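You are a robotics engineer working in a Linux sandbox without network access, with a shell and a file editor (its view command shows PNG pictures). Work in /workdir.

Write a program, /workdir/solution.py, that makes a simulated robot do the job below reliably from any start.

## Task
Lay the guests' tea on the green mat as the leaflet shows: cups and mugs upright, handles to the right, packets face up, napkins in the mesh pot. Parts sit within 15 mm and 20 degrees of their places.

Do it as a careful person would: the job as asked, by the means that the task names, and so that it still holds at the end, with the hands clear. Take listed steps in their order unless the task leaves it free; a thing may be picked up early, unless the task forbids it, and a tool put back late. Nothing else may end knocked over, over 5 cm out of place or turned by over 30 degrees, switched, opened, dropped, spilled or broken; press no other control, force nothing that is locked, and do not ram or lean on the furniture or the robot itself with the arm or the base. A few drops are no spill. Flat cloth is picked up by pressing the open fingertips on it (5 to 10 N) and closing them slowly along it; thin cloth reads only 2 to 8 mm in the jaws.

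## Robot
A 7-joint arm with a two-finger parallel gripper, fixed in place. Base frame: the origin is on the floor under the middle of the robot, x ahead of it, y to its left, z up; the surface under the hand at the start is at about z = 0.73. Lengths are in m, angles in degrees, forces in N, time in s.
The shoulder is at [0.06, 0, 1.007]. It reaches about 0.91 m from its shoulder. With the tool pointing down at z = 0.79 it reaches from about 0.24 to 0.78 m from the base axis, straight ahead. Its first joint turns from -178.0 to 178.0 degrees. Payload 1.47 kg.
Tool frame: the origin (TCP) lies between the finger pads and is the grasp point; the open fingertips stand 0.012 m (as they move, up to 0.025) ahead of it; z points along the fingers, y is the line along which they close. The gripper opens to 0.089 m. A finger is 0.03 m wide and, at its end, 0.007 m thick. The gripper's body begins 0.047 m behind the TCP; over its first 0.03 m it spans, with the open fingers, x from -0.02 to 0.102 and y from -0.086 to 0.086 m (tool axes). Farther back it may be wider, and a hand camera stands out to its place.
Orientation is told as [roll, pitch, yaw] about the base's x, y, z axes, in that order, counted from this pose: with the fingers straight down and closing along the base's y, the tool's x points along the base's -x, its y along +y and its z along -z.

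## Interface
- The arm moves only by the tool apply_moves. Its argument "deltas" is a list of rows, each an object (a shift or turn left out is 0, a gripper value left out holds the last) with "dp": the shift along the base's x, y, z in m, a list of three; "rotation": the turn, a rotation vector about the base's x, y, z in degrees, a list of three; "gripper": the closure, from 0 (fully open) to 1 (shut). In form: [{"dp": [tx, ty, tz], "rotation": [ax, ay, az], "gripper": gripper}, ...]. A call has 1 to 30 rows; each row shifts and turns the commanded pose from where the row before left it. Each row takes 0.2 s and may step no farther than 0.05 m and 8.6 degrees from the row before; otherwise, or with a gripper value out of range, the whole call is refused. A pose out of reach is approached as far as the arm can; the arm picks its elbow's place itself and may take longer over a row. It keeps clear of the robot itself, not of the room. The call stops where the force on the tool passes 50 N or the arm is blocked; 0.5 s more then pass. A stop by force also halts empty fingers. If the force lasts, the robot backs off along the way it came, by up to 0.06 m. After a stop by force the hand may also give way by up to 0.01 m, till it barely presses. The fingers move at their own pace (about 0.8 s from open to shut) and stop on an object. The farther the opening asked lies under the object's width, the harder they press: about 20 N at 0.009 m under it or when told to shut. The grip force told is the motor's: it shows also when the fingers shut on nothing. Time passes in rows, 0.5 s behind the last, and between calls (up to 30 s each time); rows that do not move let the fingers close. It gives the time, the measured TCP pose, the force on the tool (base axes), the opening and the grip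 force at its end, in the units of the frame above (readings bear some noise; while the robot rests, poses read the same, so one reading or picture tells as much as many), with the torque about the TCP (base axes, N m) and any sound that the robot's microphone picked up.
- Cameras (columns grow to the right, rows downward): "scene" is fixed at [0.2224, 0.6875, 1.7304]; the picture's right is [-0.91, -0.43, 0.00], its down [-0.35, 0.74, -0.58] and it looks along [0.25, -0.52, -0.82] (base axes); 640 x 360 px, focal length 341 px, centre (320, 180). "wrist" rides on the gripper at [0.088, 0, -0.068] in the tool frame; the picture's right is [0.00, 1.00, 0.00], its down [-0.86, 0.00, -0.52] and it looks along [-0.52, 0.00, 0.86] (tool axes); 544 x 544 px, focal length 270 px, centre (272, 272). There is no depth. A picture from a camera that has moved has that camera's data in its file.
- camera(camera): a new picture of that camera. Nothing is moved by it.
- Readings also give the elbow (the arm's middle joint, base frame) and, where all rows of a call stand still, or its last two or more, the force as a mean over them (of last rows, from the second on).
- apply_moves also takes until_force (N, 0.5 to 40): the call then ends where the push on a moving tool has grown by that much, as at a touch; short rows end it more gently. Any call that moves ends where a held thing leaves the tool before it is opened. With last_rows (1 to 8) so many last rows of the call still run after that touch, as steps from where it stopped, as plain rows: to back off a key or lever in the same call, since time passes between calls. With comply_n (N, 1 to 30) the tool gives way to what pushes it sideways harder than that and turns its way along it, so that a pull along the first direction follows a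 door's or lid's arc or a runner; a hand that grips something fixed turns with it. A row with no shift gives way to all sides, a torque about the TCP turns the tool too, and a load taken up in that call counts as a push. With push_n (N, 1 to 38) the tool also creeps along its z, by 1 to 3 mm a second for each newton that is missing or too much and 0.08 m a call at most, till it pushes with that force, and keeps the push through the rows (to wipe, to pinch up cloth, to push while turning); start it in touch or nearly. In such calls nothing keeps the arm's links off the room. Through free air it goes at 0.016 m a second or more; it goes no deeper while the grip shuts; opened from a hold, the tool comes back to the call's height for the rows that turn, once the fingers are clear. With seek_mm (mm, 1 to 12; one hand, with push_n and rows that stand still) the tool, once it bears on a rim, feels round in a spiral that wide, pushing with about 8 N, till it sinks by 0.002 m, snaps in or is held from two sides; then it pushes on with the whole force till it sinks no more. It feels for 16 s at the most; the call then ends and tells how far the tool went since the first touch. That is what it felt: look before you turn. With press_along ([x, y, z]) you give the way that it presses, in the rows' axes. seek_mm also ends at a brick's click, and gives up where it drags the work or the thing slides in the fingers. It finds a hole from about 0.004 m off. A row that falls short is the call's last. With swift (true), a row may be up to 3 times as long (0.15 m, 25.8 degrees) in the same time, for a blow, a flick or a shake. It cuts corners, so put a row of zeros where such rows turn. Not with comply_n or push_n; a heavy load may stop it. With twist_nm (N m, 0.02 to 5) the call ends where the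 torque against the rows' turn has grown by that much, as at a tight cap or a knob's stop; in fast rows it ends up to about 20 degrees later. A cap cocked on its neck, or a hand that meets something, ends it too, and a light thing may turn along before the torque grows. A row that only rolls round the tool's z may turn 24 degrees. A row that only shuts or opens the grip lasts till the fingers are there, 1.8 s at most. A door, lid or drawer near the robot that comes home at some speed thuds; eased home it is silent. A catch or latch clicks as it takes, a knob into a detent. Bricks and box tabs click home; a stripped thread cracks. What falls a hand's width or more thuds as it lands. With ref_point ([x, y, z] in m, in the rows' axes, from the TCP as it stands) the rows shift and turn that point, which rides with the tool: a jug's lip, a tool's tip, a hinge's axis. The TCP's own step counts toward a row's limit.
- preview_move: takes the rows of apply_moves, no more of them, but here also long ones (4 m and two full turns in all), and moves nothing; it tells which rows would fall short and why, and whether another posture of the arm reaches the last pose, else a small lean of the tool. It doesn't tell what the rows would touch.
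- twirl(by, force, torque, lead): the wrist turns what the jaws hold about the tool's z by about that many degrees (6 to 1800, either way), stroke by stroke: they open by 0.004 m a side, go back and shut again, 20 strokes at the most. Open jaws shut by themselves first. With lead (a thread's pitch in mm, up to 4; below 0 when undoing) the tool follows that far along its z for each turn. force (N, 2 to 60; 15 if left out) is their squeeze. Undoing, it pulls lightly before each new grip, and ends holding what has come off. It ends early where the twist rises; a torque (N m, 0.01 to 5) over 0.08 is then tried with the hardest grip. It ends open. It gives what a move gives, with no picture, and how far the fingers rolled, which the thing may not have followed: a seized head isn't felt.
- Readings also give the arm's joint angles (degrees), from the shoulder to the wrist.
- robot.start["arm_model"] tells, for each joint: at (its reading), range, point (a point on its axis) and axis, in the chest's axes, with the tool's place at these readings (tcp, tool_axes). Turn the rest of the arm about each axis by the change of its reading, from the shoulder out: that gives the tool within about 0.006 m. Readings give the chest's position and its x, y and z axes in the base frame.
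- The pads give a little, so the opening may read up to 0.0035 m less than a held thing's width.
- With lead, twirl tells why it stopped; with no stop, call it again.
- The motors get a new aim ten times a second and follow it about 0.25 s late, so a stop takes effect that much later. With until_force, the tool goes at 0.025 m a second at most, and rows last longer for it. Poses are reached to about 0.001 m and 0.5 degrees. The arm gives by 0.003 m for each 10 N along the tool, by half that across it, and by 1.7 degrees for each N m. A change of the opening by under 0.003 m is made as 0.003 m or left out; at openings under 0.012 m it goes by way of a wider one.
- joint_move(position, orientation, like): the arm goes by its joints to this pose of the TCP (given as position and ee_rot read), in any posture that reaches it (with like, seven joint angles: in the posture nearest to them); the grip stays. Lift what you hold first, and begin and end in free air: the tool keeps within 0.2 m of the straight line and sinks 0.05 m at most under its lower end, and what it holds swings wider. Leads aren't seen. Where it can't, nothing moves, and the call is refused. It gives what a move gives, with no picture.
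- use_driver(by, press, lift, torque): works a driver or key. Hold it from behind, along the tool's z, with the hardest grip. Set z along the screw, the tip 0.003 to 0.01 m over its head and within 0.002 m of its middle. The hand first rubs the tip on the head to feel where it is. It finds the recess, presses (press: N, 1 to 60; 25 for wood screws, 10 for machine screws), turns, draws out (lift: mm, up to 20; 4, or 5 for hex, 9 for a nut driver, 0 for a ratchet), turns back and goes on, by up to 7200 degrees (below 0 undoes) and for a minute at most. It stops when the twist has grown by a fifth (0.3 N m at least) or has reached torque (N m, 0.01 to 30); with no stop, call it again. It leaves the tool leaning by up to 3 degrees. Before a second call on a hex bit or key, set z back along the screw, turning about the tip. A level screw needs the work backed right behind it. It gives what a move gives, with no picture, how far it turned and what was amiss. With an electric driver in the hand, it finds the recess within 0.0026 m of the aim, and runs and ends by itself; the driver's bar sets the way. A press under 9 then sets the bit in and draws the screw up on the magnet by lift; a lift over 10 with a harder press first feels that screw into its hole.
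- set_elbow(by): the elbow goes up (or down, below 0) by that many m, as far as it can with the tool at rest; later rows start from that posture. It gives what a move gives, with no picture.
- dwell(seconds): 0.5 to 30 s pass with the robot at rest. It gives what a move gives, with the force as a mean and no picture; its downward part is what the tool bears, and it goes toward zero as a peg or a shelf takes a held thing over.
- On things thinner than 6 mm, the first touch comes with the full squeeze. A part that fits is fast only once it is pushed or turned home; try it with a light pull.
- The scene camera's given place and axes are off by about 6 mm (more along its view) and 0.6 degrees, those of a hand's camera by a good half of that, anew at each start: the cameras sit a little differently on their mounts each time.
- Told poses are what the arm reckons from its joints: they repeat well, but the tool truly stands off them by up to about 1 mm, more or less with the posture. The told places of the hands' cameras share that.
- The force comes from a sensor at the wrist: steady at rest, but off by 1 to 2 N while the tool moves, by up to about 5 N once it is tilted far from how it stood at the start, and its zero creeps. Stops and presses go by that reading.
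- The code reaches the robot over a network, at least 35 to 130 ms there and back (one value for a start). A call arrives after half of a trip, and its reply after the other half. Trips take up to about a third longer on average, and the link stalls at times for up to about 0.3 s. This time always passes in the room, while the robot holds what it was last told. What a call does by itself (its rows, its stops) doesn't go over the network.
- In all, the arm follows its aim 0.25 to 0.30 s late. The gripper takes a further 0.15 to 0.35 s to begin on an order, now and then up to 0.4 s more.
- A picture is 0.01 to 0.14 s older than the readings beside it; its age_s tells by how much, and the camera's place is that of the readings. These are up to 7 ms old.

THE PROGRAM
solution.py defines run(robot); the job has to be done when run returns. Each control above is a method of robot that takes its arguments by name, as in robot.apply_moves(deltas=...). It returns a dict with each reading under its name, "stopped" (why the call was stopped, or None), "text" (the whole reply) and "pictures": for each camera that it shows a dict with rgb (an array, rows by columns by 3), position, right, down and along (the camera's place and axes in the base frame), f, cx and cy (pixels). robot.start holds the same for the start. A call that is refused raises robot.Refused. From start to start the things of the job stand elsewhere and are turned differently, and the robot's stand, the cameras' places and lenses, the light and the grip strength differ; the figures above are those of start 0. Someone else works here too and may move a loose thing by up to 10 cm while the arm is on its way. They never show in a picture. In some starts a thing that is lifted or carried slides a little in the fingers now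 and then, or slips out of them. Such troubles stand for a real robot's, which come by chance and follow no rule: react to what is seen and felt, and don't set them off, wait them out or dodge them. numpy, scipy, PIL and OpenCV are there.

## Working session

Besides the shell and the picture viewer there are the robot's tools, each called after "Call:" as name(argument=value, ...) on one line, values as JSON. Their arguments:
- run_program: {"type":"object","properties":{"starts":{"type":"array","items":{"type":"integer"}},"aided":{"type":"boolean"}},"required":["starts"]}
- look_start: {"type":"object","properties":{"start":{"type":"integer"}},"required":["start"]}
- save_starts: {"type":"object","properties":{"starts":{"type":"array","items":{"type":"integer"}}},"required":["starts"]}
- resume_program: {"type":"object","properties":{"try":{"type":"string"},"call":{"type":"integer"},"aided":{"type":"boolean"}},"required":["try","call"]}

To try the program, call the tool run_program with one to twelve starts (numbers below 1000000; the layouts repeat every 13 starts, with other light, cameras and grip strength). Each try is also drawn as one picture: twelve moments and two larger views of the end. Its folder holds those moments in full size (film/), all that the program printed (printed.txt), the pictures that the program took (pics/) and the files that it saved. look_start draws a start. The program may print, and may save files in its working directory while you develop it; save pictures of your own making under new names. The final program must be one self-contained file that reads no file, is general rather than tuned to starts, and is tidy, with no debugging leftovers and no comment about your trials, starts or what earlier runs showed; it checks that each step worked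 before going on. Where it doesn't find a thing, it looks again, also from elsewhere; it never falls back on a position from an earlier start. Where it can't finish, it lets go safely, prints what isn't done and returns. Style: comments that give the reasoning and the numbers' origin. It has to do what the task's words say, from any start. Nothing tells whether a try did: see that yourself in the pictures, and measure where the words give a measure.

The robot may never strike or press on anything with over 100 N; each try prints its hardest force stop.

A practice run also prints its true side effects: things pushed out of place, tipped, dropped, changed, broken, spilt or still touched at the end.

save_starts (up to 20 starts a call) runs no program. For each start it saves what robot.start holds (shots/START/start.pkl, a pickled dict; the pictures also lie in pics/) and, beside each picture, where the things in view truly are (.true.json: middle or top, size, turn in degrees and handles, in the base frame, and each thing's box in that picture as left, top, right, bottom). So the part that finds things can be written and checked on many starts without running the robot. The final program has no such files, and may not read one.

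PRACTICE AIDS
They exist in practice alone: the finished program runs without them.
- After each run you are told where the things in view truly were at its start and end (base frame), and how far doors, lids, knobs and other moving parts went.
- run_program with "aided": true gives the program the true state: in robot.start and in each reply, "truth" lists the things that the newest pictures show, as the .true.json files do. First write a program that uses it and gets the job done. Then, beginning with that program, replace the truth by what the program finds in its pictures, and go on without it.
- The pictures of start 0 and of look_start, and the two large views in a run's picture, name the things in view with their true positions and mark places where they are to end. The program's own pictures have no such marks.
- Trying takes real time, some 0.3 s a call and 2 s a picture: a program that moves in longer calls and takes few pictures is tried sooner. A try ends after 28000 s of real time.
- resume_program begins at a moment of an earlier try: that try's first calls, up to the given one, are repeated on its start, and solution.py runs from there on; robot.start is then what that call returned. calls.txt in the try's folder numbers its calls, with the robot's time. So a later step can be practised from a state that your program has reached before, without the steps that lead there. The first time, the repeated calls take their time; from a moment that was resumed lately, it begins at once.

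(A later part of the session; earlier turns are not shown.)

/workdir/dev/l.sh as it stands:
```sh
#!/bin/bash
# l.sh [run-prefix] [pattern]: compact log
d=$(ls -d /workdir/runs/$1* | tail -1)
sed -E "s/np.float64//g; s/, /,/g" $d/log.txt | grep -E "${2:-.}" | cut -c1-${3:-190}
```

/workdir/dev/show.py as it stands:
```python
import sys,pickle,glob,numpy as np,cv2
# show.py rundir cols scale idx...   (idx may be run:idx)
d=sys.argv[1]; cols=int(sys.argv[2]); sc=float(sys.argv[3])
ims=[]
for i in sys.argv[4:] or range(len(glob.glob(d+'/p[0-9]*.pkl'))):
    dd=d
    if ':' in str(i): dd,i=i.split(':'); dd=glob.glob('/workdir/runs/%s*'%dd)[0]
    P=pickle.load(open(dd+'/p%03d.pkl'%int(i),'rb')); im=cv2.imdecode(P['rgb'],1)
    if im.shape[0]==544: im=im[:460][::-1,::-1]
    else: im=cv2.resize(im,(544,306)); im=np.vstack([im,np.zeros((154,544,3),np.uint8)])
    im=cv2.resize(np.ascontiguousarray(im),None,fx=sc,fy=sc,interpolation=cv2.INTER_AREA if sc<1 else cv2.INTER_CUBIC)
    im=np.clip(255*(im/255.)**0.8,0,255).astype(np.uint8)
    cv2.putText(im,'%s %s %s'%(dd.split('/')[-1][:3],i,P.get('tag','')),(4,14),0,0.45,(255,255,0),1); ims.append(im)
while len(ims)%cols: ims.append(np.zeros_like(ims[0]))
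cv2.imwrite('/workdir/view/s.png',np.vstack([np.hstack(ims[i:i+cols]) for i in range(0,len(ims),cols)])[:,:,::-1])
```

```bash
cd /workdir; for s in 52 53 55 56 58 59 61; do echo == $s; dev/l.sh 021_start$s 'LOOK|DRAW|DROP|n30' 100 | grep -B3 -A1 'DRAW.*True' | cut -c1-100; done 2>&1 | head -90; grep -h 'passed its' runs/021*/log.txt | cut -c90-; grep -n 'passed' runs/021_start5[23]/calls.txt | cut -c1-600
```

```text
== 52
DROP orange packet 10 25 (0.094 -0.223 0.041 -4)
LOOK orange packet 0 (0.097 -0.223 -0.004 1) ERR [ 1.  -0.9] dyaw 1 tilt 3 foot 0.732
  #75 apply n30 t165 p[0.4763,-0.0419,0.762] F[1.2,-1.9,4.0] w0.0000/20 q[4,14,-5,140,-42,28,116]  
DRAW orange packet True
LOOK orange packet 0 (0.096 -0.223 -0.004 -1) ERR [ 0.3 -0.1] dyaw 1 tilt 2 foot 0.732
  #88 apply n30 t190 p[0.5766,-0.1427,0.7819] F[-0.3,0.5,0.1] w0.0000/21 q[-2,25,-10,121,-30,28,88] 
DRAW orange packet True
LOOK orange packet 0 (0.097 -0.224 -0.004 -4) ERR [ 0.8 -0.4] dyaw -2 tilt 9 foot 0.727
  #99 apply n30 t216 p[0.4788,-0.0445,0.7618] F[1.3,-1.4,3.6] w0.0000/20 q[13,14,-14,141,-40,25,111]
DRAW orange packet True
LOOK orange packet 0 (0.096 -0.223 -0.004 -2) ERR [ 0.2 -0.7] dyaw -2 tilt 9 foot 0.727
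== 53
DROP orange packet 10 23 (0.095 -0.194 0.040 1)
LOOK orange packet 0 (0.096 -0.192 0.000 0) ERR [-0.4 -0.6] dyaw 0 tilt 0 foot 0.734
  #73 apply n30 t157 p[0.3934,-0.1141,0.7618] F[2.3,-1.1,3.9] w0.0000/22 q[7,5,-20,152,-44,27,88]  
DRAW orange packet True
LOOK orange packet 0 (0.096 -0.192 0.000 0) ERR [-0.4 -0.9] dyaw 1 tilt 0 foot 0.734
  #88 apply n30 t187 p[0.5081,-0.1544,0.7836] F[-0.4,-0.8,2.2] w0.0000/0 q[4,20,-17,126,-24,38,77] s
DRAW orange packet True
LOOK orange packet 0 (0.096 -0.193 0.000 0) ERR [-0.  -1.6] dyaw 0 tilt 0 foot 0.734
  #104 apply n30 t224 p[0.3948,-0.1172,0.7616] F[3.1,-2.2,5.6] w0.0000/19 q[5,6,-18,152,-44,26,87]  
DRAW orange packet True
LOOK orange packet 0 (0.101 -0.189 0.000 4) ERR [ 0.4 -0.6] dyaw 1 tilt 0 foot 0.734
== 55
== 56
DROP purple packet 14 24 (0.106 -0.203 0.041 0)
LOOK purple packet 0 (0.103 -0.205 0.000 -12) ERR [0.2 0.1] dyaw -0 tilt 4 foot 0.731
  #115 apply n30 t241 p[0.4518,0.0401,0.7618] F[0.7,-1.7,4.5] w0.0000/20 q[21,12,-9,143,-39,30,88]  
DRAW purple packet True
LOOK purple packet 0 (0.104 -0.203 0.000 -4) ERR [-0.3  1.5] dyaw 0 tilt 0 foot 0.734
  #132 apply n30 t277 p[0.4069,-0.0154,0.7615] F[2.0,-0.8,4.0] w0.0000/18 q[25,4,-22,154,-47,25,87] 
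DRAW purple packet True
LOOK purple packet 0 (0.104 -0.203 0.000 -4) ERR [-0.4  1.2] dyaw -0 tilt 0 foot 0.734
  #148 apply n30 t313 p[0.4084,-0.016,0.7617] F[1.4,-1.2,3.7] w0.0000/18 q[32,5,-30,154,-46,24,86]  
DRAW purple packet True
LOOK purple packet 0 (0.104 -0.203 0.000 -4) ERR [-1.2  1.6] dyaw -0 tilt 0 foot 0.734
== 58
LOOK pot 0 (0.008 -0.413 -0.004 -0) ERR [-0.1 -0.3] dyaw 0 tilt 0 foot 0.730
LOOK spoon 0 (0.337 0.250 -0.004 -122) ERR [0.1 0.8] dyaw 2 tilt 0 foot 0.730
  #623 apply n30 t1183 p[0.7036,0.3576,0.7576] F[2.3,-0.1,4.4] w0.0000/22 q[56,61,-29,79,-42,26,100]
DRAW spoon True
LOOK spoon 0 (0.318 0.258 -0.004 -119) ERR [-1.9 -0.5] dyaw -0 tilt 0 foot 0.730
  #640 apply n30 t1218 p[0.6773,0.329,0.7576] F[1.3,0.0,3.6] w0.0000/22 q[59,56,-32,88,-45,26,106]  
DRAW spoon True
LOOK spoon 0 (0.312 0.262 -0.004 -111) ERR [0.1 0.3] dyaw 2 tilt 0 foot 0.730
  #658 apply n30 t1254 p[0.7197,0.3248,0.7574] F[2.5,0.6,5.2] w0.0000/22 q[54,62,-30,78,-40,27,100] 
DRAW spoon True
LOOK spoon 0 (0.261 0.265 -0.004 -112) ERR [-1.4 -2.1] dyaw -0 tilt 0 foot 0.730
--
LOOK pot 0 (-0.045 0.001 0.000 -0) ERR [-1.3 -0.2] dyaw 0 tilt 0 foot 0.734
LOOK napkins 1 (0.239 -0.334 -0.004 101) ERR [-0.6  0.3] dyaw -0 tilt 90 foot 0.730
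  #802 apply n30 t1527 p[0.6313,-0.2375,0.7587] F[2.4,0.4,4.9] w0.0000/23 q[-24,38,0,104,33,27,-74] 
DRAW napkins True
LOOK napkins 1 (0.212 -0.333 -0.004 100) ERR [0.7 0.7] dyaw 1 tilt 90 foot 0.730
== 59
LOOK spoon 0 (-0.073 -0.177 0.000 1) ERR [0.1 0.6] dyaw 1 tilt 0 foot 0.734
LOOK spoon 0 (0.172 0.482 -0.004 -38) ERR [0.5 0. ] dyaw 1 tilt 0 foot 0.730
  #751 apply n30 t1407 p[0.612,0.4602,0.7648] F[-0.6,0.3,3.9] w0.0000/22 q[52,58,-14,69,-8,44,65]  
DRAW spoon True
LOOK spoon 0 (0.153 0.449 -0.004 -38) ERR [ 0.5 -0.5] dyaw 1 tilt 0 foot 0.730
== 61
LOOK spoon 0 (-0.076 -0.177 0.000 0) ERR [0.3 0.6] dyaw 0 tilt 0 foot 0.734
LOOK spoon 0 (0.292 0.338 -0.004 -111) ERR [ 0.1 -0.8] dyaw -1 tilt 0 foot 0.730
  #635 apply n30 t1225 p[0.2993,0.7409,0.7625] F[0.6,-1.3,3.1] w0.0000/19 q[73,66,-1,54,-5,40,49]  
DRAW spoon True
LOOK spoon 0 (0.275 0.360 -0.004 -111) ERR [ 0.2 -1.2] dyaw -1 tilt 0 foot 0.730
0, 121, -30, 28, 88] stopped in row 4: the force on the tool passed its limit at 50 N (the readings are from after the stop); the c 
, 126, -24, 38, 77] stopped in row 9: the force on the tool passed its limit at 50 N (the readings are from after the stop); the c 
```

```bash
cd /workdir; python3 dev/show.py runs/021_start52 3 0.9 15 16 17 021_start53:14 021_start53:15 021_start53:16
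```

```text
(no output)
```

View /workdir/view/s.png

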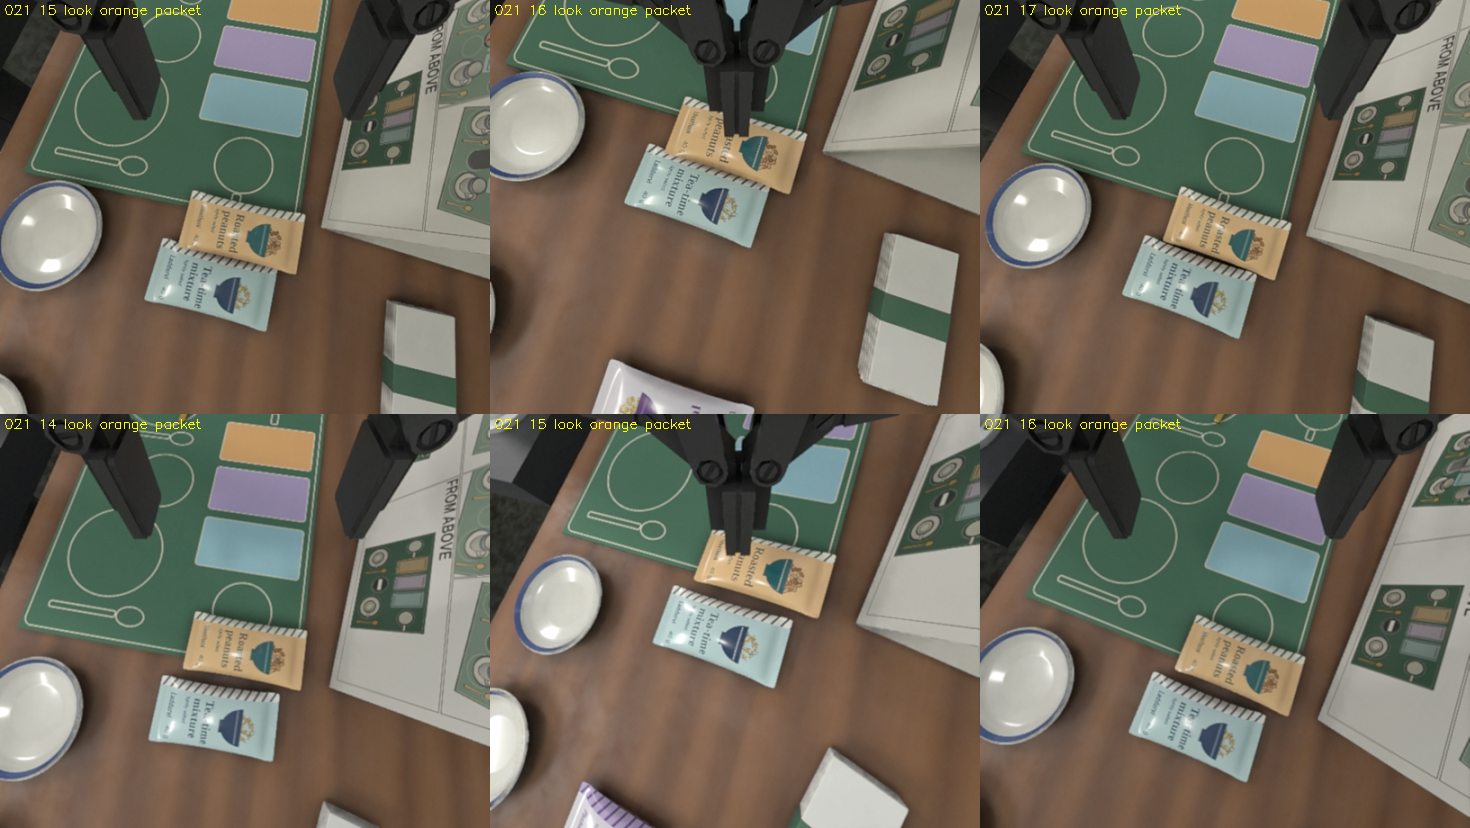

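```bash
cd /workdir; dev/l.sh 021_start57 'LOOK|FETCH|DELIVER|PRINT|DRAW|DROP|pic' 100 | grep -v 'pic.*fetch' | awk '/pic/{p=$3; next} {print $0, (/LOOK/? "p" p:"")}' | sed -n '30,112p' | cut -c1-110
```

```text
LOOK mug 0 (0.084 -0.154 0.000 -92) ERR [-0.9 -0.7] dyaw 0 tilt 0 foot 0.734 p27
LOOK spoon 0 (0.128 0.187 0.000 -150) ERR [-1.1 -0.3] dyaw 0 tilt 0 foot 0.734 p28
FETCH spoon [ 0.004 -0.     0.025] yaw 180 lean 0 
DELIVER (0.127 -0.317 -0.004 -135) 
DROP spoon 35 40 (0.066 -0.286 0.020 -136) 
PRINT mishap fetch spoon | forced drop 
LOOK mug 1 (0.022 0.395 -0.004 -180) ERR [0.1 0.3] dyaw 3 tilt 180 foot 0.734 p30
FETCH mug [-0.    -0.     0.049] yaw 180 lean 0 
DELIVER (-0.065 0.139 0.000 120) 
LOOK mug 1 (-0.065 0.138 0.000 120) ERR [-0.  -0.7] dyaw 2 tilt 180 foot 0.734 p32
FETCH mug [0.006 0.    0.047] yaw -0 lean 30 
DELIVER (-0.107 0.170 0.029 120) 
DELIVER (-0.104 0.164 0.036 3) 
DROP mug 2 34 (-0.089 0.139 0.046 120) 
PRINT mishap fetch mug | forced drop 
LOOK mug 2 (-0.105 0.160 0.000 119) ERR [-15.4  20.8] dyaw 91 tilt 90 foot 0.728 p34
FETCH mug [-0.019  0.     0.046] yaw -0 lean 30 
DELIVER (-0.056 0.138 0.062 123) 
DROP mug 33 49 (-0.016 0.135 0.094 -39) 
PRINT mishap fetch mug | forced drop 
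LOOK mug 0 (-0.059 0.166 0.000 158) ERR [-1.  -0.6] dyaw -1 tilt 0 foot 0.734 p37
FETCH mug [-0.    -0.     0.049] yaw 180 lean 0 
DELIVER (0.085 0.166 0.000 -90) 
DROP mug 7 20 (-0.019 0.166 0.047 -171) 
PRINT mishap fetch mug | forced drop 
LOOK saucer 0 (-0.101 -0.265 -0.004 -0) ERR [-0.   0.6] dyaw 0 tilt 0 foot 0.730 p39
FETCH saucer [ 0.044 -0.044  0.03 ] yaw 45 lean 45 
DELIVER (-0.075 0.141 0.000 -30) 
PRINT mishap fetch saucer | it met something on the way down 
DELIVER (-0.101 -0.265 -0.004 -0) 
LOOK saucer 0 (-0.100 -0.264 -0.004 -0) ERR [ 0.5 -0.2] dyaw 0 tilt 0 foot 0.730 p41
FETCH saucer [ 0.044 -0.044  0.03 ] yaw -135 lean 45 
DELIVER (-0.075 0.141 0.000 -30) 
PRINT mishap fetch saucer | it met something on the way down 
DELIVER (-0.100 -0.264 -0.004 -0) 
LOOK saucer 0 (-0.100 -0.264 -0.004 -0) ERR [-0.5 -0.2] dyaw 0 tilt 0 foot 0.730 p43
FETCH saucer [-0.054 -0.031  0.03 ] yaw -60 lean 45 
DELIVER (-0.075 0.141 0.000 75) 
PRINT mishap fetch saucer | it met something on the way down 
DELIVER (-0.100 -0.264 -0.004 -0) 
LOOK saucer 0 (-0.097 -0.261 -0.004 -0) ERR [-0.   0.1] dyaw 0 tilt 0 foot 0.730 p44
FETCH saucer [ 0.031 -0.054  0.03 ] yaw 30 lean 45 
DELIVER (-0.075 0.141 0.000 -15) 
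PRINT mishap fetch saucer | it met something on the way down 
DELIVER (-0.097 -0.261 -0.004 -0) 
LOOK saucer 0 (-0.119 -0.420 -0.004 -0) ERR [0.7 0.2] dyaw 0 tilt 0 foot 0.730 p45
FETCH saucer [0.054 0.031 0.03 ] yaw -60 lean 45 
DELIVER (-0.075 -0.105 0.000 45) 
LOOK saucer 0 (-0.076 -0.105 0.000 -0) ERR [-0.5  0.3] dyaw 0 tilt 0 foot 0.734 p47
LOOK cup 1 (-0.100 0.317 -0.004 171) ERR [ 0.6 -0.1] dyaw 2 tilt 180 foot 0.734 p49
FETCH cup [0.006 0.    0.035] yaw -0 lean 30 
DELIVER (-0.038 -0.401 0.025 -150) 
DELIVER (-0.042 -0.403 0.027 93) 
LOOK cup 0 (-0.022 -0.390 -0.004 43) ERR [-0.7 -0.5] dyaw -2 tilt 0 foot 0.730 p51
FETCH cup [0.    0.    0.044] yaw 0 lean 0 
DELIVER (-0.076 -0.105 0.005 -90) 
LOOK cup 0 (-0.077 -0.107 0.005 -87) ERR [-0.4 -0.9] dyaw 1 tilt 0 foot 0.738 p53
LOOK spoon 0 (0.069 -0.281 -0.004 -136) ERR [-1.6 -1.2] dyaw 1 tilt 0 foot 0.730 p54
FETCH spoon [-0.045  0.     0.028] yaw -0 lean 15 
DELIVER (-0.076 -0.178 0.000 0) 
LOOK spoon 0 (-0.076 -0.178 0.000 1) ERR [ 1.3 -0.4] dyaw 1 tilt 0 foot 0.734 p56
LOOK spoon 0 (0.337 0.360 -0.004 -107) ERR [ 0.4 -0.3] dyaw 2 tilt 0 foot 0.730 p57
FETCH spoon [0.007 0.    0.029] yaw -0 lean 30 
DELIVER (-0.076 0.068 0.000 0) 
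LOOK spoon 0 (-0.075 0.067 0.000 -1) ERR [ 0.4 -0.9] dyaw 1 tilt 0 foot 0.734 p59
LOOK pot 0 (0.227 0.299 -0.004 -0) ERR [-1.  -0.9] dyaw 0 tilt 0 foot 0.730 p61
FETCH pot [0.    0.    0.073] yaw 0 lean 0 
DELIVER (-0.045 -0.000 0.000 0) 
DROP pot 4 23 (0.202 0.272 0.036 -0) 
PRINT mishap fetch pot | forced drop 
LOOK pot 0 (0.225 0.261 -0.004 -0) ERR [ 0.5 -1.8] dyaw 0 tilt 0 foot 0.730 p63
FETCH pot [0.    0.    0.073] yaw 0 lean 0 
DELIVER (-0.045 -0.000 0.000 0) 
LOOK pot 0 (-0.046 -0.001 0.000 -0) ERR [-1.3 -1. ] dyaw 0 tilt 0 foot 0.734 p65
LOOK napkins 1 (0.249 -0.358 -0.004 -114) ERR [-0.5 -0. ] dyaw 0 tilt 90 foot 0.730 p66
FETCH napkins [0.    0.    0.024] yaw 0 lean 0 
DELIVER (0.103 -0.317 -0.004 -90) 
LOOK napkins 1 (0.102 -0.317 -0.004 90) ERR [-0.6 -0.8] dyaw 1 tilt 90 foot 0.730 p68
FETCH napkins [ 0.056 -0.     0.028] yaw 180 lean 45 
DELIVER (-0.055 -0.001 0.063 180) 
LOOK napkins 0 (-0.050 -0.003 0.005 -178) ERR [-0.5 -0.3] dyaw 1 tilt 0 foot 0.738 p70
LOOK mug 0 (-0.017 0.167 0.000 -171) ERR [-0.4 -0.4] dyaw -0 tilt 0 foot 0.734 p72
FETCH mug [0.    0.    0.049] yaw 0 lean 0 
```

```bash
cd /workdir; wc -l src/*.py; cat src/8_job.py
```

```text
   152 src/1_geometry.py
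   218 src/2_arm.py
   132 src/3_pictures.py
   141 src/4_finding.py
   380 src/5_things.py
   130 src/6_room.py
   348 src/7_planning.py
   471 src/8_job.py
  1972 total

# ---------------------------------------------------------------------------- the job

TABLE = 0.73                        # as the interface tells it; the calibration refines it
# Places in the mat's frame whose pictures cover the table within reach, and a second such round.
ROUNDS = ([(0, -0.36), (0.3, -0.36), (0.28, 0), (0.3, 0.4), (0, 0.4)],
          [(0, 0.65), (0.25, 0.6), (0.15, 0.25), (-0.05, 0), (0.15, -0.25), (0.1, -0.5)])


class Job:
    def __init__(self, robot):
        self.robot, self.arm = robot, Arm(robot)
        self.mounting, self.tint = np.eye(4), 0.0
        self.room = self.planner = self.home = None
        self.held = None            # (part, grips, hand pose in its frame) while the jaws hold it

    # ---- the first look round

    def picture(self):
        return self.robot.camera(camera="wrist")["pictures"]["wrist"], self.arm.pose, self.arm.width

    def shoot(self):
        return Shot(*self.picture(), self.mounting, self.tint)

    def set_up(self):
        """Finds the mat and calibrates the hand camera on it. Returns a picture of it."""
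        arm, height = self.arm, TABLE + MAT_THICKNESS
        # Nothing on the table is higher than the leaflet's 0.27 m.
        arm.go(shift(z=max(0, height + 0.35 - arm.pose[2, 3])) @ arm.pose)
        # If it is not where the scene camera suggests, the hand camera looks all round.
        _, suggested = find_mat(Shot(self.robot.start["pictures"]["scene"]), height)
        for guess in [suggested] + [turn(Z, yaw) @ shift(0.48, 0, height) for yaw in (0, 45, 90, -45, -90)]:
            if not arm.kinematics.solve(viewing(guess[:3, 3], bearing(guess[:, 0]), 0, 0.4)[None])[1][0]:
                continue
            arm.change_posture(viewing(guess[:3, 3], bearing(guess[:, 0]), 0, 0.4))
            pictures = [self.picture()]
            score, mat = find_mat(Shot(*pictures[0]), height)
            if score < 0.55:
                continue
            # Views from opposite sides tell an error of the camera's mounting from one of the mat's place.
            for yaw, slope in ((80, -25), (0, 0), (-80, 25)):
                arm.go(viewing((mat @ shift(-0.02))[:3, 3], bearing(mat[:, 0]) + yaw, slope, 0.27))
                pictures.append(self.picture())
            arm.go(shift(z=height + 0.32 - arm.aim[2, 3]) @ arm.aim)
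            mat, mounting, quality = calibrate([Shot(*picture) for picture in pictures], mat)
            if quality > 0.5:
                colours = [Shot(*picture, mounting).sample(grid(mat, 0.14, 0.19, 0.005)) for picture in pictures]
                self.mounting, self.tint = mounting, np.nanmedian(colours, axis=(0, 1, 2)) - MAT_COLOUR
                self.room, self.home = Room(mat), viewing(mat[:3, 3], bearing(mat[:, 0]), 0, 0.4)
                self.planner = Planner(arm, self.room)
                return Shot(*pictures[0], self.mounting, self.tint)
        raise Mishap("the mat was not found")

    def sweep(self, places):
        """Pictures of the places (in the mat's frame) from above everything on the table."""
        shots = []
        for place in places:
            point = (self.room.mat @ shift(*place))[:3, 3]
            yaw, slopes = bearing(point - self.arm.kinematics.shoulder), np.arange(0, 41, 10)
            hands = np.array([viewing(point, yaw, slope, 0.4 / np.cos(np.radians(slope))) for slope in slopes])
            if self.reach(hands[cheapest(slopes / 30 + self.planner.strain(hands, OPEN), 5)]):
                shots.append(self.shoot())
        return shots

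    def survey(self):
        """Finds the leaflet, the wall, the bare table and the parts."""
        shots = [self.set_up()]
        for places in ROUNDS:
            shots += self.sweep(places)
            if self.map_room(shots):
                return
        raise Mishap("the leaflet was not found, so no way is known to be free")

    def map_room(self, shots):
        room = self.room
        finds = search(LEAFLET, shots, room.cells.reshape(-1, 3), bearing(room.mat[:, 0]) + np.arange(-45, 46, 1.5))
        if not finds or finds[0][0] < LEAFLET.trust:
            return False
        room.fixtures += [solid.moved(finds[0][1]) for solid in LEAFLET.solids]
        for shot in shots:
            room.note(shot)
        room.add_wall()
        self.assign(room.parts, shots)
        # Of two alike, the one nearer to the mat is taken first.
        for first, second in zip(room.parts, room.parts[1:]):
            if first.name == second.name and not second.lost and apart(second.pose, room.mat) < apart(first.pose, room.mat):
                first.shape, first.pose, second.shape, second.pose = second.shape, second.pose, first.shape, first.pose
        # Now that the parts are known, they can be told from what else lies on the table.
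        room.votes[:] = 0
        for shot in shots:
            room.note(shot)
        return True

    def assign(self, parts, shots):
        """Gives the lost parts the best finds, anywhere on the table, that are not some other part."""
        room = self.room
        points = room.cells[ndimage.binary_dilation(room.top, iterations=3)]
        points = points[norm(points - self.arm.kinematics.shoulder) < 1.0]
        kinds = {part.name: part for part in parts}
        finds = [find for part in kinds.values() for shot in shots for find in self.finds(part, shot, points)]
        for _, shape, pose in sorted(finds, key=lambda find: -find[0]):
            part = next((part for part in parts if part.lost and part.name == shape.name), None)
            if part and not room.clashes(part, shape, pose):
                part.shape, part.pose, part.lost = shape, pose, False

    # ---- looking at one part

    def finds(self, part, shot, points):
        """Trusted finds (score, shape, pose) of the part among the points."""
        room, eye = self.room, shot.pose[:3, 3]
        points = points[unit(eye - points)[:, 2] > 0.6]
        points = points[~room.hidden(eye, points, room.fixtures)]
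        points[:, 2] = room.surface(points)
        in_base = np.zeros(len(points), bool)
        if part.base is not None and not part.base.lost:
            in_base = norm((points - part.base.pose[:3, 3])[:, :2]) < 0.027
            points[in_base, 2] = part.target()[2, 3]
        finds = []
        for shape in part.shapes:
            # The napkins stand nowhere but in the pot.
            for score, pose in search(shape, [shot], points[in_base] if shape is NAPKINS[0] else points):
                # Where another part is known to be, the clearly better match counts.
                rivals = [polish(other.shape, [shot], other.pose)[0] for other in room.clashes(part, shape, pose)]
                if score > shape.trust and score > max(rivals, default=0) + 0.05:
                    finds.append((score, shape, pose))
        return finds

    def view(self, point, distance, part=None, avoid=()):
        if self.arm.width < OPEN - 0.005:
            self.arm.grip(OPEN)
        self.unwind()
        if not self.reach(self.planner.views(point, distance, part, avoid)):
            raise Mishap("no view of it can be reached")
        return self.shoot()

    def hunt(self, part):
        """Searches the whole table for a lost part, beginning where it was last seen."""
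        points = apply(self.room.mat, [(*place, 0) for places in ROUNDS for place in places])
        if part.pose is not None:
            points = points[np.argsort(norm(points - part.pose[:3, 3]))]
        for point in points:
            with contextlib.suppress(Mishap):
                self.assign([part], [self.view(point, 0.33)])
                if not part.lost:
                    return
        raise Mishap("it is nowhere to be seen")

    def update(self, part, shot, span):
        """Takes the best find of the part within the span from where it was. False if there is none."""
        before = part.pose
        finds = self.finds(part, shot, grid(shift(*before[:3, 3]), span, span, 0.003).reshape(-1, 3))
        if finds:
            _, part.shape, part.pose = max(finds, key=lambda find: find[0] - 0.3 * apart(find[2], before))
            if apart(part.pose, before) > 0.015:
                part.tried = []
        return bool(finds)

    def look(self, part):
        """Finds the part anew from right above it, or else from other sides and farther off."""
        if part.lost:
            self.hunt(part)
        room, used = self.room, []
        for distance in (0.25, 0.25, 0.3, 0.36, 0.42):
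            aimed = part.pose
            shot = self.view(aimed[:3, 3] + part.shape.height / 2 * Z, distance, part, used)
            self.follow_mat(shot)
            if not self.update(part, shot, 0.55 * distance):
                used.append(shot.pose[:3, 3])
                continue
            # Its neighbours may have been pushed.
            for other in room.found():
                if other is not part and apart(other.pose, part.pose) < 0.2 and self.still_there(other, shot, 0.004) is False:
                    self.update(other, shot, 0.1)
            room.note(shot)
            if apart(part.pose, aimed) < 0.04:
                if part.shape in SPOON and self.face_down(part, shot):
                    part.shape = FACE_DOWN
                return
        part.lost = True
        raise Mishap("it is not to be seen")

    def face_down(self, spoon, shot):
        """Whether the spoon has turned over. A doubt is settled from close by."""
        if rim_light(shot, spoon.pose) > 0.03:
            return False
        return rim_light(self.view(apply(spoon.pose, bowl_outline(0, 4)).mean(axis=0), 0.15, spoon), spoon.pose) < -0.06

    def follow_mat(self, shot):
        """If the picture does not show the mat where it was, finds it anew from high above."""
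        room = self.room
        if self.shows(shot, MAT, room.mat, room.solids(), 0.004) is False:
            shots = [self.view(room.mat[:3, 3], 0.36)]
            # The things on it spoil its outline, so the place where it was is tried too.
            fits = [calibrate(copy.deepcopy(shots), guess, True) for guess in (room.mat, find_mat(shots[0], room.mat[2, 3])[1])]
            mat, _, quality = max(fits, key=lambda fit: fit[2])
            if quality > 0.3 and unlikeness(mat, room.mat) > 0.003:
                room.move_mat(mat)

    def still_there(self, part, shot, leeway):
        return self.shows(shot, part.shape, part.pose, self.room.solids(part) + part.solids()[:1], leeway)

    def shows(self, shot, shape, pose, solids, leeway):
        """Whether the marks that the solids leave in sight show the shape at the pose. None if none are in sight."""
        eye, marks = shot.pose[:3, 3], []
        for mark in shape.round_marks + shape.marks:
            points = apply(pose, mark.probes)
            hidden = self.room.hidden(eye, points + 0.008 * unit(eye - points), solids)
            plain = (np.isfinite(shot.sample(points)[..., 0]) & ~hidden).all(axis=0)
            if plain.mean() > 0.3:
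                marks.append(Mark(mark.probes[:, plain], mark.test))
        if not marks:
            return None
        # The tray and the spoon rest raise a part by up to 10 mm.
        for rise in (0, 0.005, 0.01):
            score, seen = polish(shape, [shot], shift(z=rise) @ pose, marks)
            if score > 0.55 and unlikeness(shift(z=-rise) @ seen, pose) < leeway:
                return True
        return False

    # ---- moving the hand

    def drive(self, path):
        stopped = self.arm.follow(path)
        if stopped:
            raise Mishap(f"the arm stopped ({stopped})")

    def reach(self, goals):
        """Goes to the first of the goals to which there is a free way. False if there is none."""
        for goal in goals:
            path = self.planner.route(goal, self.held)
            if path is not None:
                self.drive(path)
                return True
        return False

    def travel(self, goal):
        if not self.reach([goal]):
            raise Mishap("there is no free way")

    def touch(self, goal, force):
        """Goes on in rows of 2 mm, so that a contact stays gentle. True if it met one."""
        start = self.arm.aim
        way = goal[:3, 3] - start[:3, 3]
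        parts = np.linspace(0, 1, int(norm(way) / 0.002) + 2)[1:]
        return bool(self.arm.follow([shift(*part * way) @ start for part in parts], force))

    def approach(self, part, grips, hand):
        """Brings the hand over the part, and makes sure that nobody has moved it meanwhile."""
        part.tried.append(hand)
        self.arm.grip(grips.opening)
        self.travel(grips.backed(part.pose @ hand, HOVER))
        # A view from here may be poor. Once looks from above have twice found it unmoved, they count.
        if len(part.tried) <= 2 and not self.still_there(part, self.shoot(), 0.016):
            raise Mishap("it is no longer where it was")

    def fetch(self, part, grips, hand):
        """Comes in to the part and grips it."""
        arm, goal = self.arm, part.pose @ hand
        self.approach(part, grips, hand)
        if grips.feel:
            blocked = arm.go(grips.backed(goal, 0.018), 4)
            if not blocked and self.touch(grips.backed(goal, -0.005), 2):
                # The fingertips come forward as they close.
                arm.go(grips.backed(arm.aim, 0.0007 + finger_reach(grips.width) - finger_reach(grips.opening)))
        else:
            blocked = arm.go(grips.backed(goal, 0.012), 4) or self.touch(goal, 4)
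            blocked = blocked and norm((arm.pose - goal)[:3, 3]) > 0.004
        if blocked:
            arm.go(grips.backed(goal, HOVER))
            raise Mishap("the fingers met something")
        self.seize(part, grips, hand)

    def seize(self, part, grips, hand):
        # 15 mm under its width gives the full squeeze.
        self.arm.grip(max(0, grips.width - 0.015))
        if not grips.holds(self.arm.width):
            self.arm.grip(grips.opening)
            self.arm.go(grips.backed(self.arm.aim, HOVER))
            raise Mishap("the jaws did not close on it")
        self.held = part, grips, hand

    def deliver(self, target):
        """Carries the held part till its frame is at the target, sets it down and opens a little."""
        _, grips, hand = self.held
        goal = target @ hand
        if grips.slanted:
            # A pinched saucer hangs down by about 10 degrees, and so lands 4 mm nearer to the hand.
            goal = shift(*0.004 * unit(goal[:2, 2])) @ goal
        self.travel(goal)
        if not grips.holds(self.arm.width):
            raise Mishap("it slipped out")
        if not self.arm.go(shift(z=0.012) @ goal, 3):
            self.touch(shift(z=-0.002 if grips.slanted else -0.012) @ goal, 3)
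        # If it has slid in the jaws it lands early, but by no more than the pads' length.
        if (self.arm.pose - goal)[2, 3] > 0.042:
            self.arm.go(shift(z=0.02) @ self.arm.aim)
            raise Mishap("it met something on the way down")
        self.arm.grip(grips.release)
        self.held = None

    def recover(self):
        """After a mishap: puts back what the jaws still hold, and draws the hand up."""
        arm = self.arm
        if self.held:
            part, grips, hand = self.held
            if grips.holds(arm.width):
                try:
                    self.deliver(part.pose)
                except Mishap:
                    self.touch(shift(z=self.room.table - arm.aim[2, 3]) @ arm.aim, 3)
            if self.held:
                below = arm.pose @ inverse(hand)
                part.pose = shift(*below[:2, 3], self.room.table) @ turn(Z, bearing(below[:, 0]))
            arm.grip(grips.release)
            self.held = None
            arm.go(grips.backed(arm.aim, 0.06), 6)

    def unwind(self):
        """With the upper arm upright, the first and third joint can wind up against each other."""
        arm = self.arm
        if abs(arm.joints[2]) > 60 or abs(arm.joints[4]) > 130 or arm.joints[5] < 10:
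            # High over the mat there is room to undo that.
            arm.go(shift(z=max(0, (self.home - arm.aim)[2, 3])) @ arm.aim)
            arm.go(shift(*(self.home - arm.aim)[:3, 3]) @ arm.aim)
            arm.change_posture(self.home)

    # ---- moving a part

    def move(self, part, grips, targets, extra=0.0):
        """Takes the part to the best of the targets. False if there is no way to."""
        plan = self.planner.transfer(part, grips, np.array(targets), extra) if len(targets) else None
        if plan is None:
            return False
        hand, target = plan
        self.fetch(part, grips, hand)
        self.deliver(target)
        part.pose, part.tried = target, []
        if part.shape.tipping and grips is part.shape.tipping[0]:
            _, quarter, part.shape = part.shape.tipping
            part.pose = target @ inverse(quarter)
            if part.shape.tipping:
                self.tip_again(part)
        self.drive(blend(self.arm.aim, grips.backed(self.arm.aim, 0.06)))
        return True

    def tip_again(self, part):
        """Gives a cup its second quarter turn. In between, the open jaws stay round it so that it cannot roll off."""
        grips, quarter, upright = part.shape.tipping
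        part.tried.append(grips.hands[0])
        self.drive(blend(self.arm.aim, part.pose @ grips.hands[0]))
        self.seize(part, grips, grips.hands[0])
        station = part.pose @ turn(Z, 180)
        self.deliver(station @ quarter)
        part.shape, part.pose, part.tried = upright, station, []

    def park(self, part, shun=()):
        """Gets the part to where it is out of the way, and easy to take to its place. False if there is no way to."""
        shape = part.shape
        part.parked.append(part.pose)

        def carry(grips, outline):
            poses, costs = self.planner.free_poses(part, outline, range(0, 360, 45), True, shun)
            costs += self.planner.prospects(part, poses)
            # It should not end as it has lain before.
            for before in part.parked:
                costs += [3 * ramp(unlikeness(pose, before), 0.12, 0.04) for pose in poses]
            best = cheapest(costs, 100)
            return self.move(part, grips, poses[best], costs[best])

        # Drawing it nearer is surer than a far grip, so it gets the first three turns.
        return (carry(shape.grips, shape.balls[:, :3]) or len(part.parked) <= 3 and self.draw_near(part)
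                or shape.far_grips and carry(shape.far_grips, circle(norm(shape.balls[:, :2]).max(), 0, 16))
                or self.draw_near(part))

    def draw_near(self, part):
        """Presses a fingertip on a flat part that no grip reaches, and draws it toward the robot."""
        plan = part.shape.presses and self.planner.pull(part)
        if not plan:
            return False
        arm, (hand, way) = self.arm, plan
        goal = part.pose @ hand
        self.approach(part, part.shape.presses, hand)
        if not arm.go(shift(z=0.015) @ goal, 4) and self.touch(shift(z=-0.008) @ goal, 2.5):
            # 4 N is well under what dents soft food.
            arm.drag(way, 4)
            part.pose, part.tried = shift(*(arm.pose - goal)[:2, 3]) @ part.pose, []
        self.drive(blend(arm.aim, shift(z=0.05) @ arm.aim))
        return True

    def make_room(self, part):
        """Parks the nearest of the later parts that may keep the hand from the part or from its place."""
        later = [other for other in self.room.after(part) if not other.within(*PASSABLE)]
        costs = [min(apart(other.pose, part.pose), apart(other.pose, part.place)) - other.shape.height
                 + 0.1 * len(other.parked) for other in later]
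        return any(costs[index] < 0.2 and self.put_aside(later[index], (part.pose, part.place))
                   for index in cheapest(costs, 3))

    def put_aside(self, part, shun=()):
        self.look(part)
        parked = self.park(part, shun)
        if parked:
            self.look(part)
        return parked

    def advance(self, part):
        """Makes the next move that the part needs. False if none is possible."""
        shape = part.shape
        if part.last_move():
            # Either end of the napkins may come up.
            for _ in range(1 if shape is part.shapes[0] else 2):
                if self.move(part, *part.last_move()):
                    return True
                part.pose = part.pose @ turn(Z, shape.period)
            return self.park(part)
        grips, quarter, _ = shape.tipping
        stations, costs = self.planner.stations(part)
        return (self.move(part, grips, stations @ quarter, costs) or self.move(part, shape.grips, stations, costs)
                or self.draw_near(part))

    def lay(self, part):
        """Looks at the part and moves it, until it is seen in its place. Returns what hindered that, or None."""
        troubles = []
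        # The longest honest way takes six moves; the rest is for mishaps.
        for attempt in range(14):
            try:
                obstacle = self.room.in_the_way(part)
                if obstacle and self.put_aside(obstacle):
                    continue
                self.look(part)
                if part.within(*(GOOD if attempt < 8 else PASSABLE)):
                    return None
                if not (self.advance(part) or self.make_room(part)):
                    if part.within(*PASSABLE):
                        return None
                    raise Mishap("no grip on it can be reached")
            except Mishap as mishap:
                troubles.append(str(mishap))
                self.recover()
                if troubles[-4:] == 4 * troubles[-1:]:
                    break
        return troubles[-1] if troubles else "it would not stay in its place"

    def work(self):
        """Lays the parts in order, then checks them all and lays again any that are off. Returns the failures."""
        self.survey()
        parts = self.room.parts
        failures, due = dict.fromkeys(parts), parts
        for _ in range(3):
            # A part that is seen pushed from its place comes before all the later ones again.
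            for _ in range(2 * len(parts)):
                if due:
                    part = due[0]
                    on_nothing = part.base is not None and not part.base.within(*PASSABLE)
                    failures[part] = f"the {part.base.name} for it is not in place" if on_nothing else self.lay(part)
                    due = [other for other in parts if other in due[1:] or not (failures[other] or other.within(*PASSABLE))]
            # This view also leaves the hand open and clear of everything.
            shot = self.view(self.room.mat[:3, 3], 0.34)
            self.follow_mat(shot)
            due = [part for part in parts if failures[part] or not self.still_there(part, shot, 0.008)]
            if not due:
                break
        return [f"the {part.name}: {reason}" for part, reason in failures.items() if reason]


def run(robot):
    try:
        failures = Job(robot).work()
    except Mishap as mishap:
        failures = [f"the setting was given up, since {mishap}"]
    for failure in failures:
        print("Not done:", failure)
```

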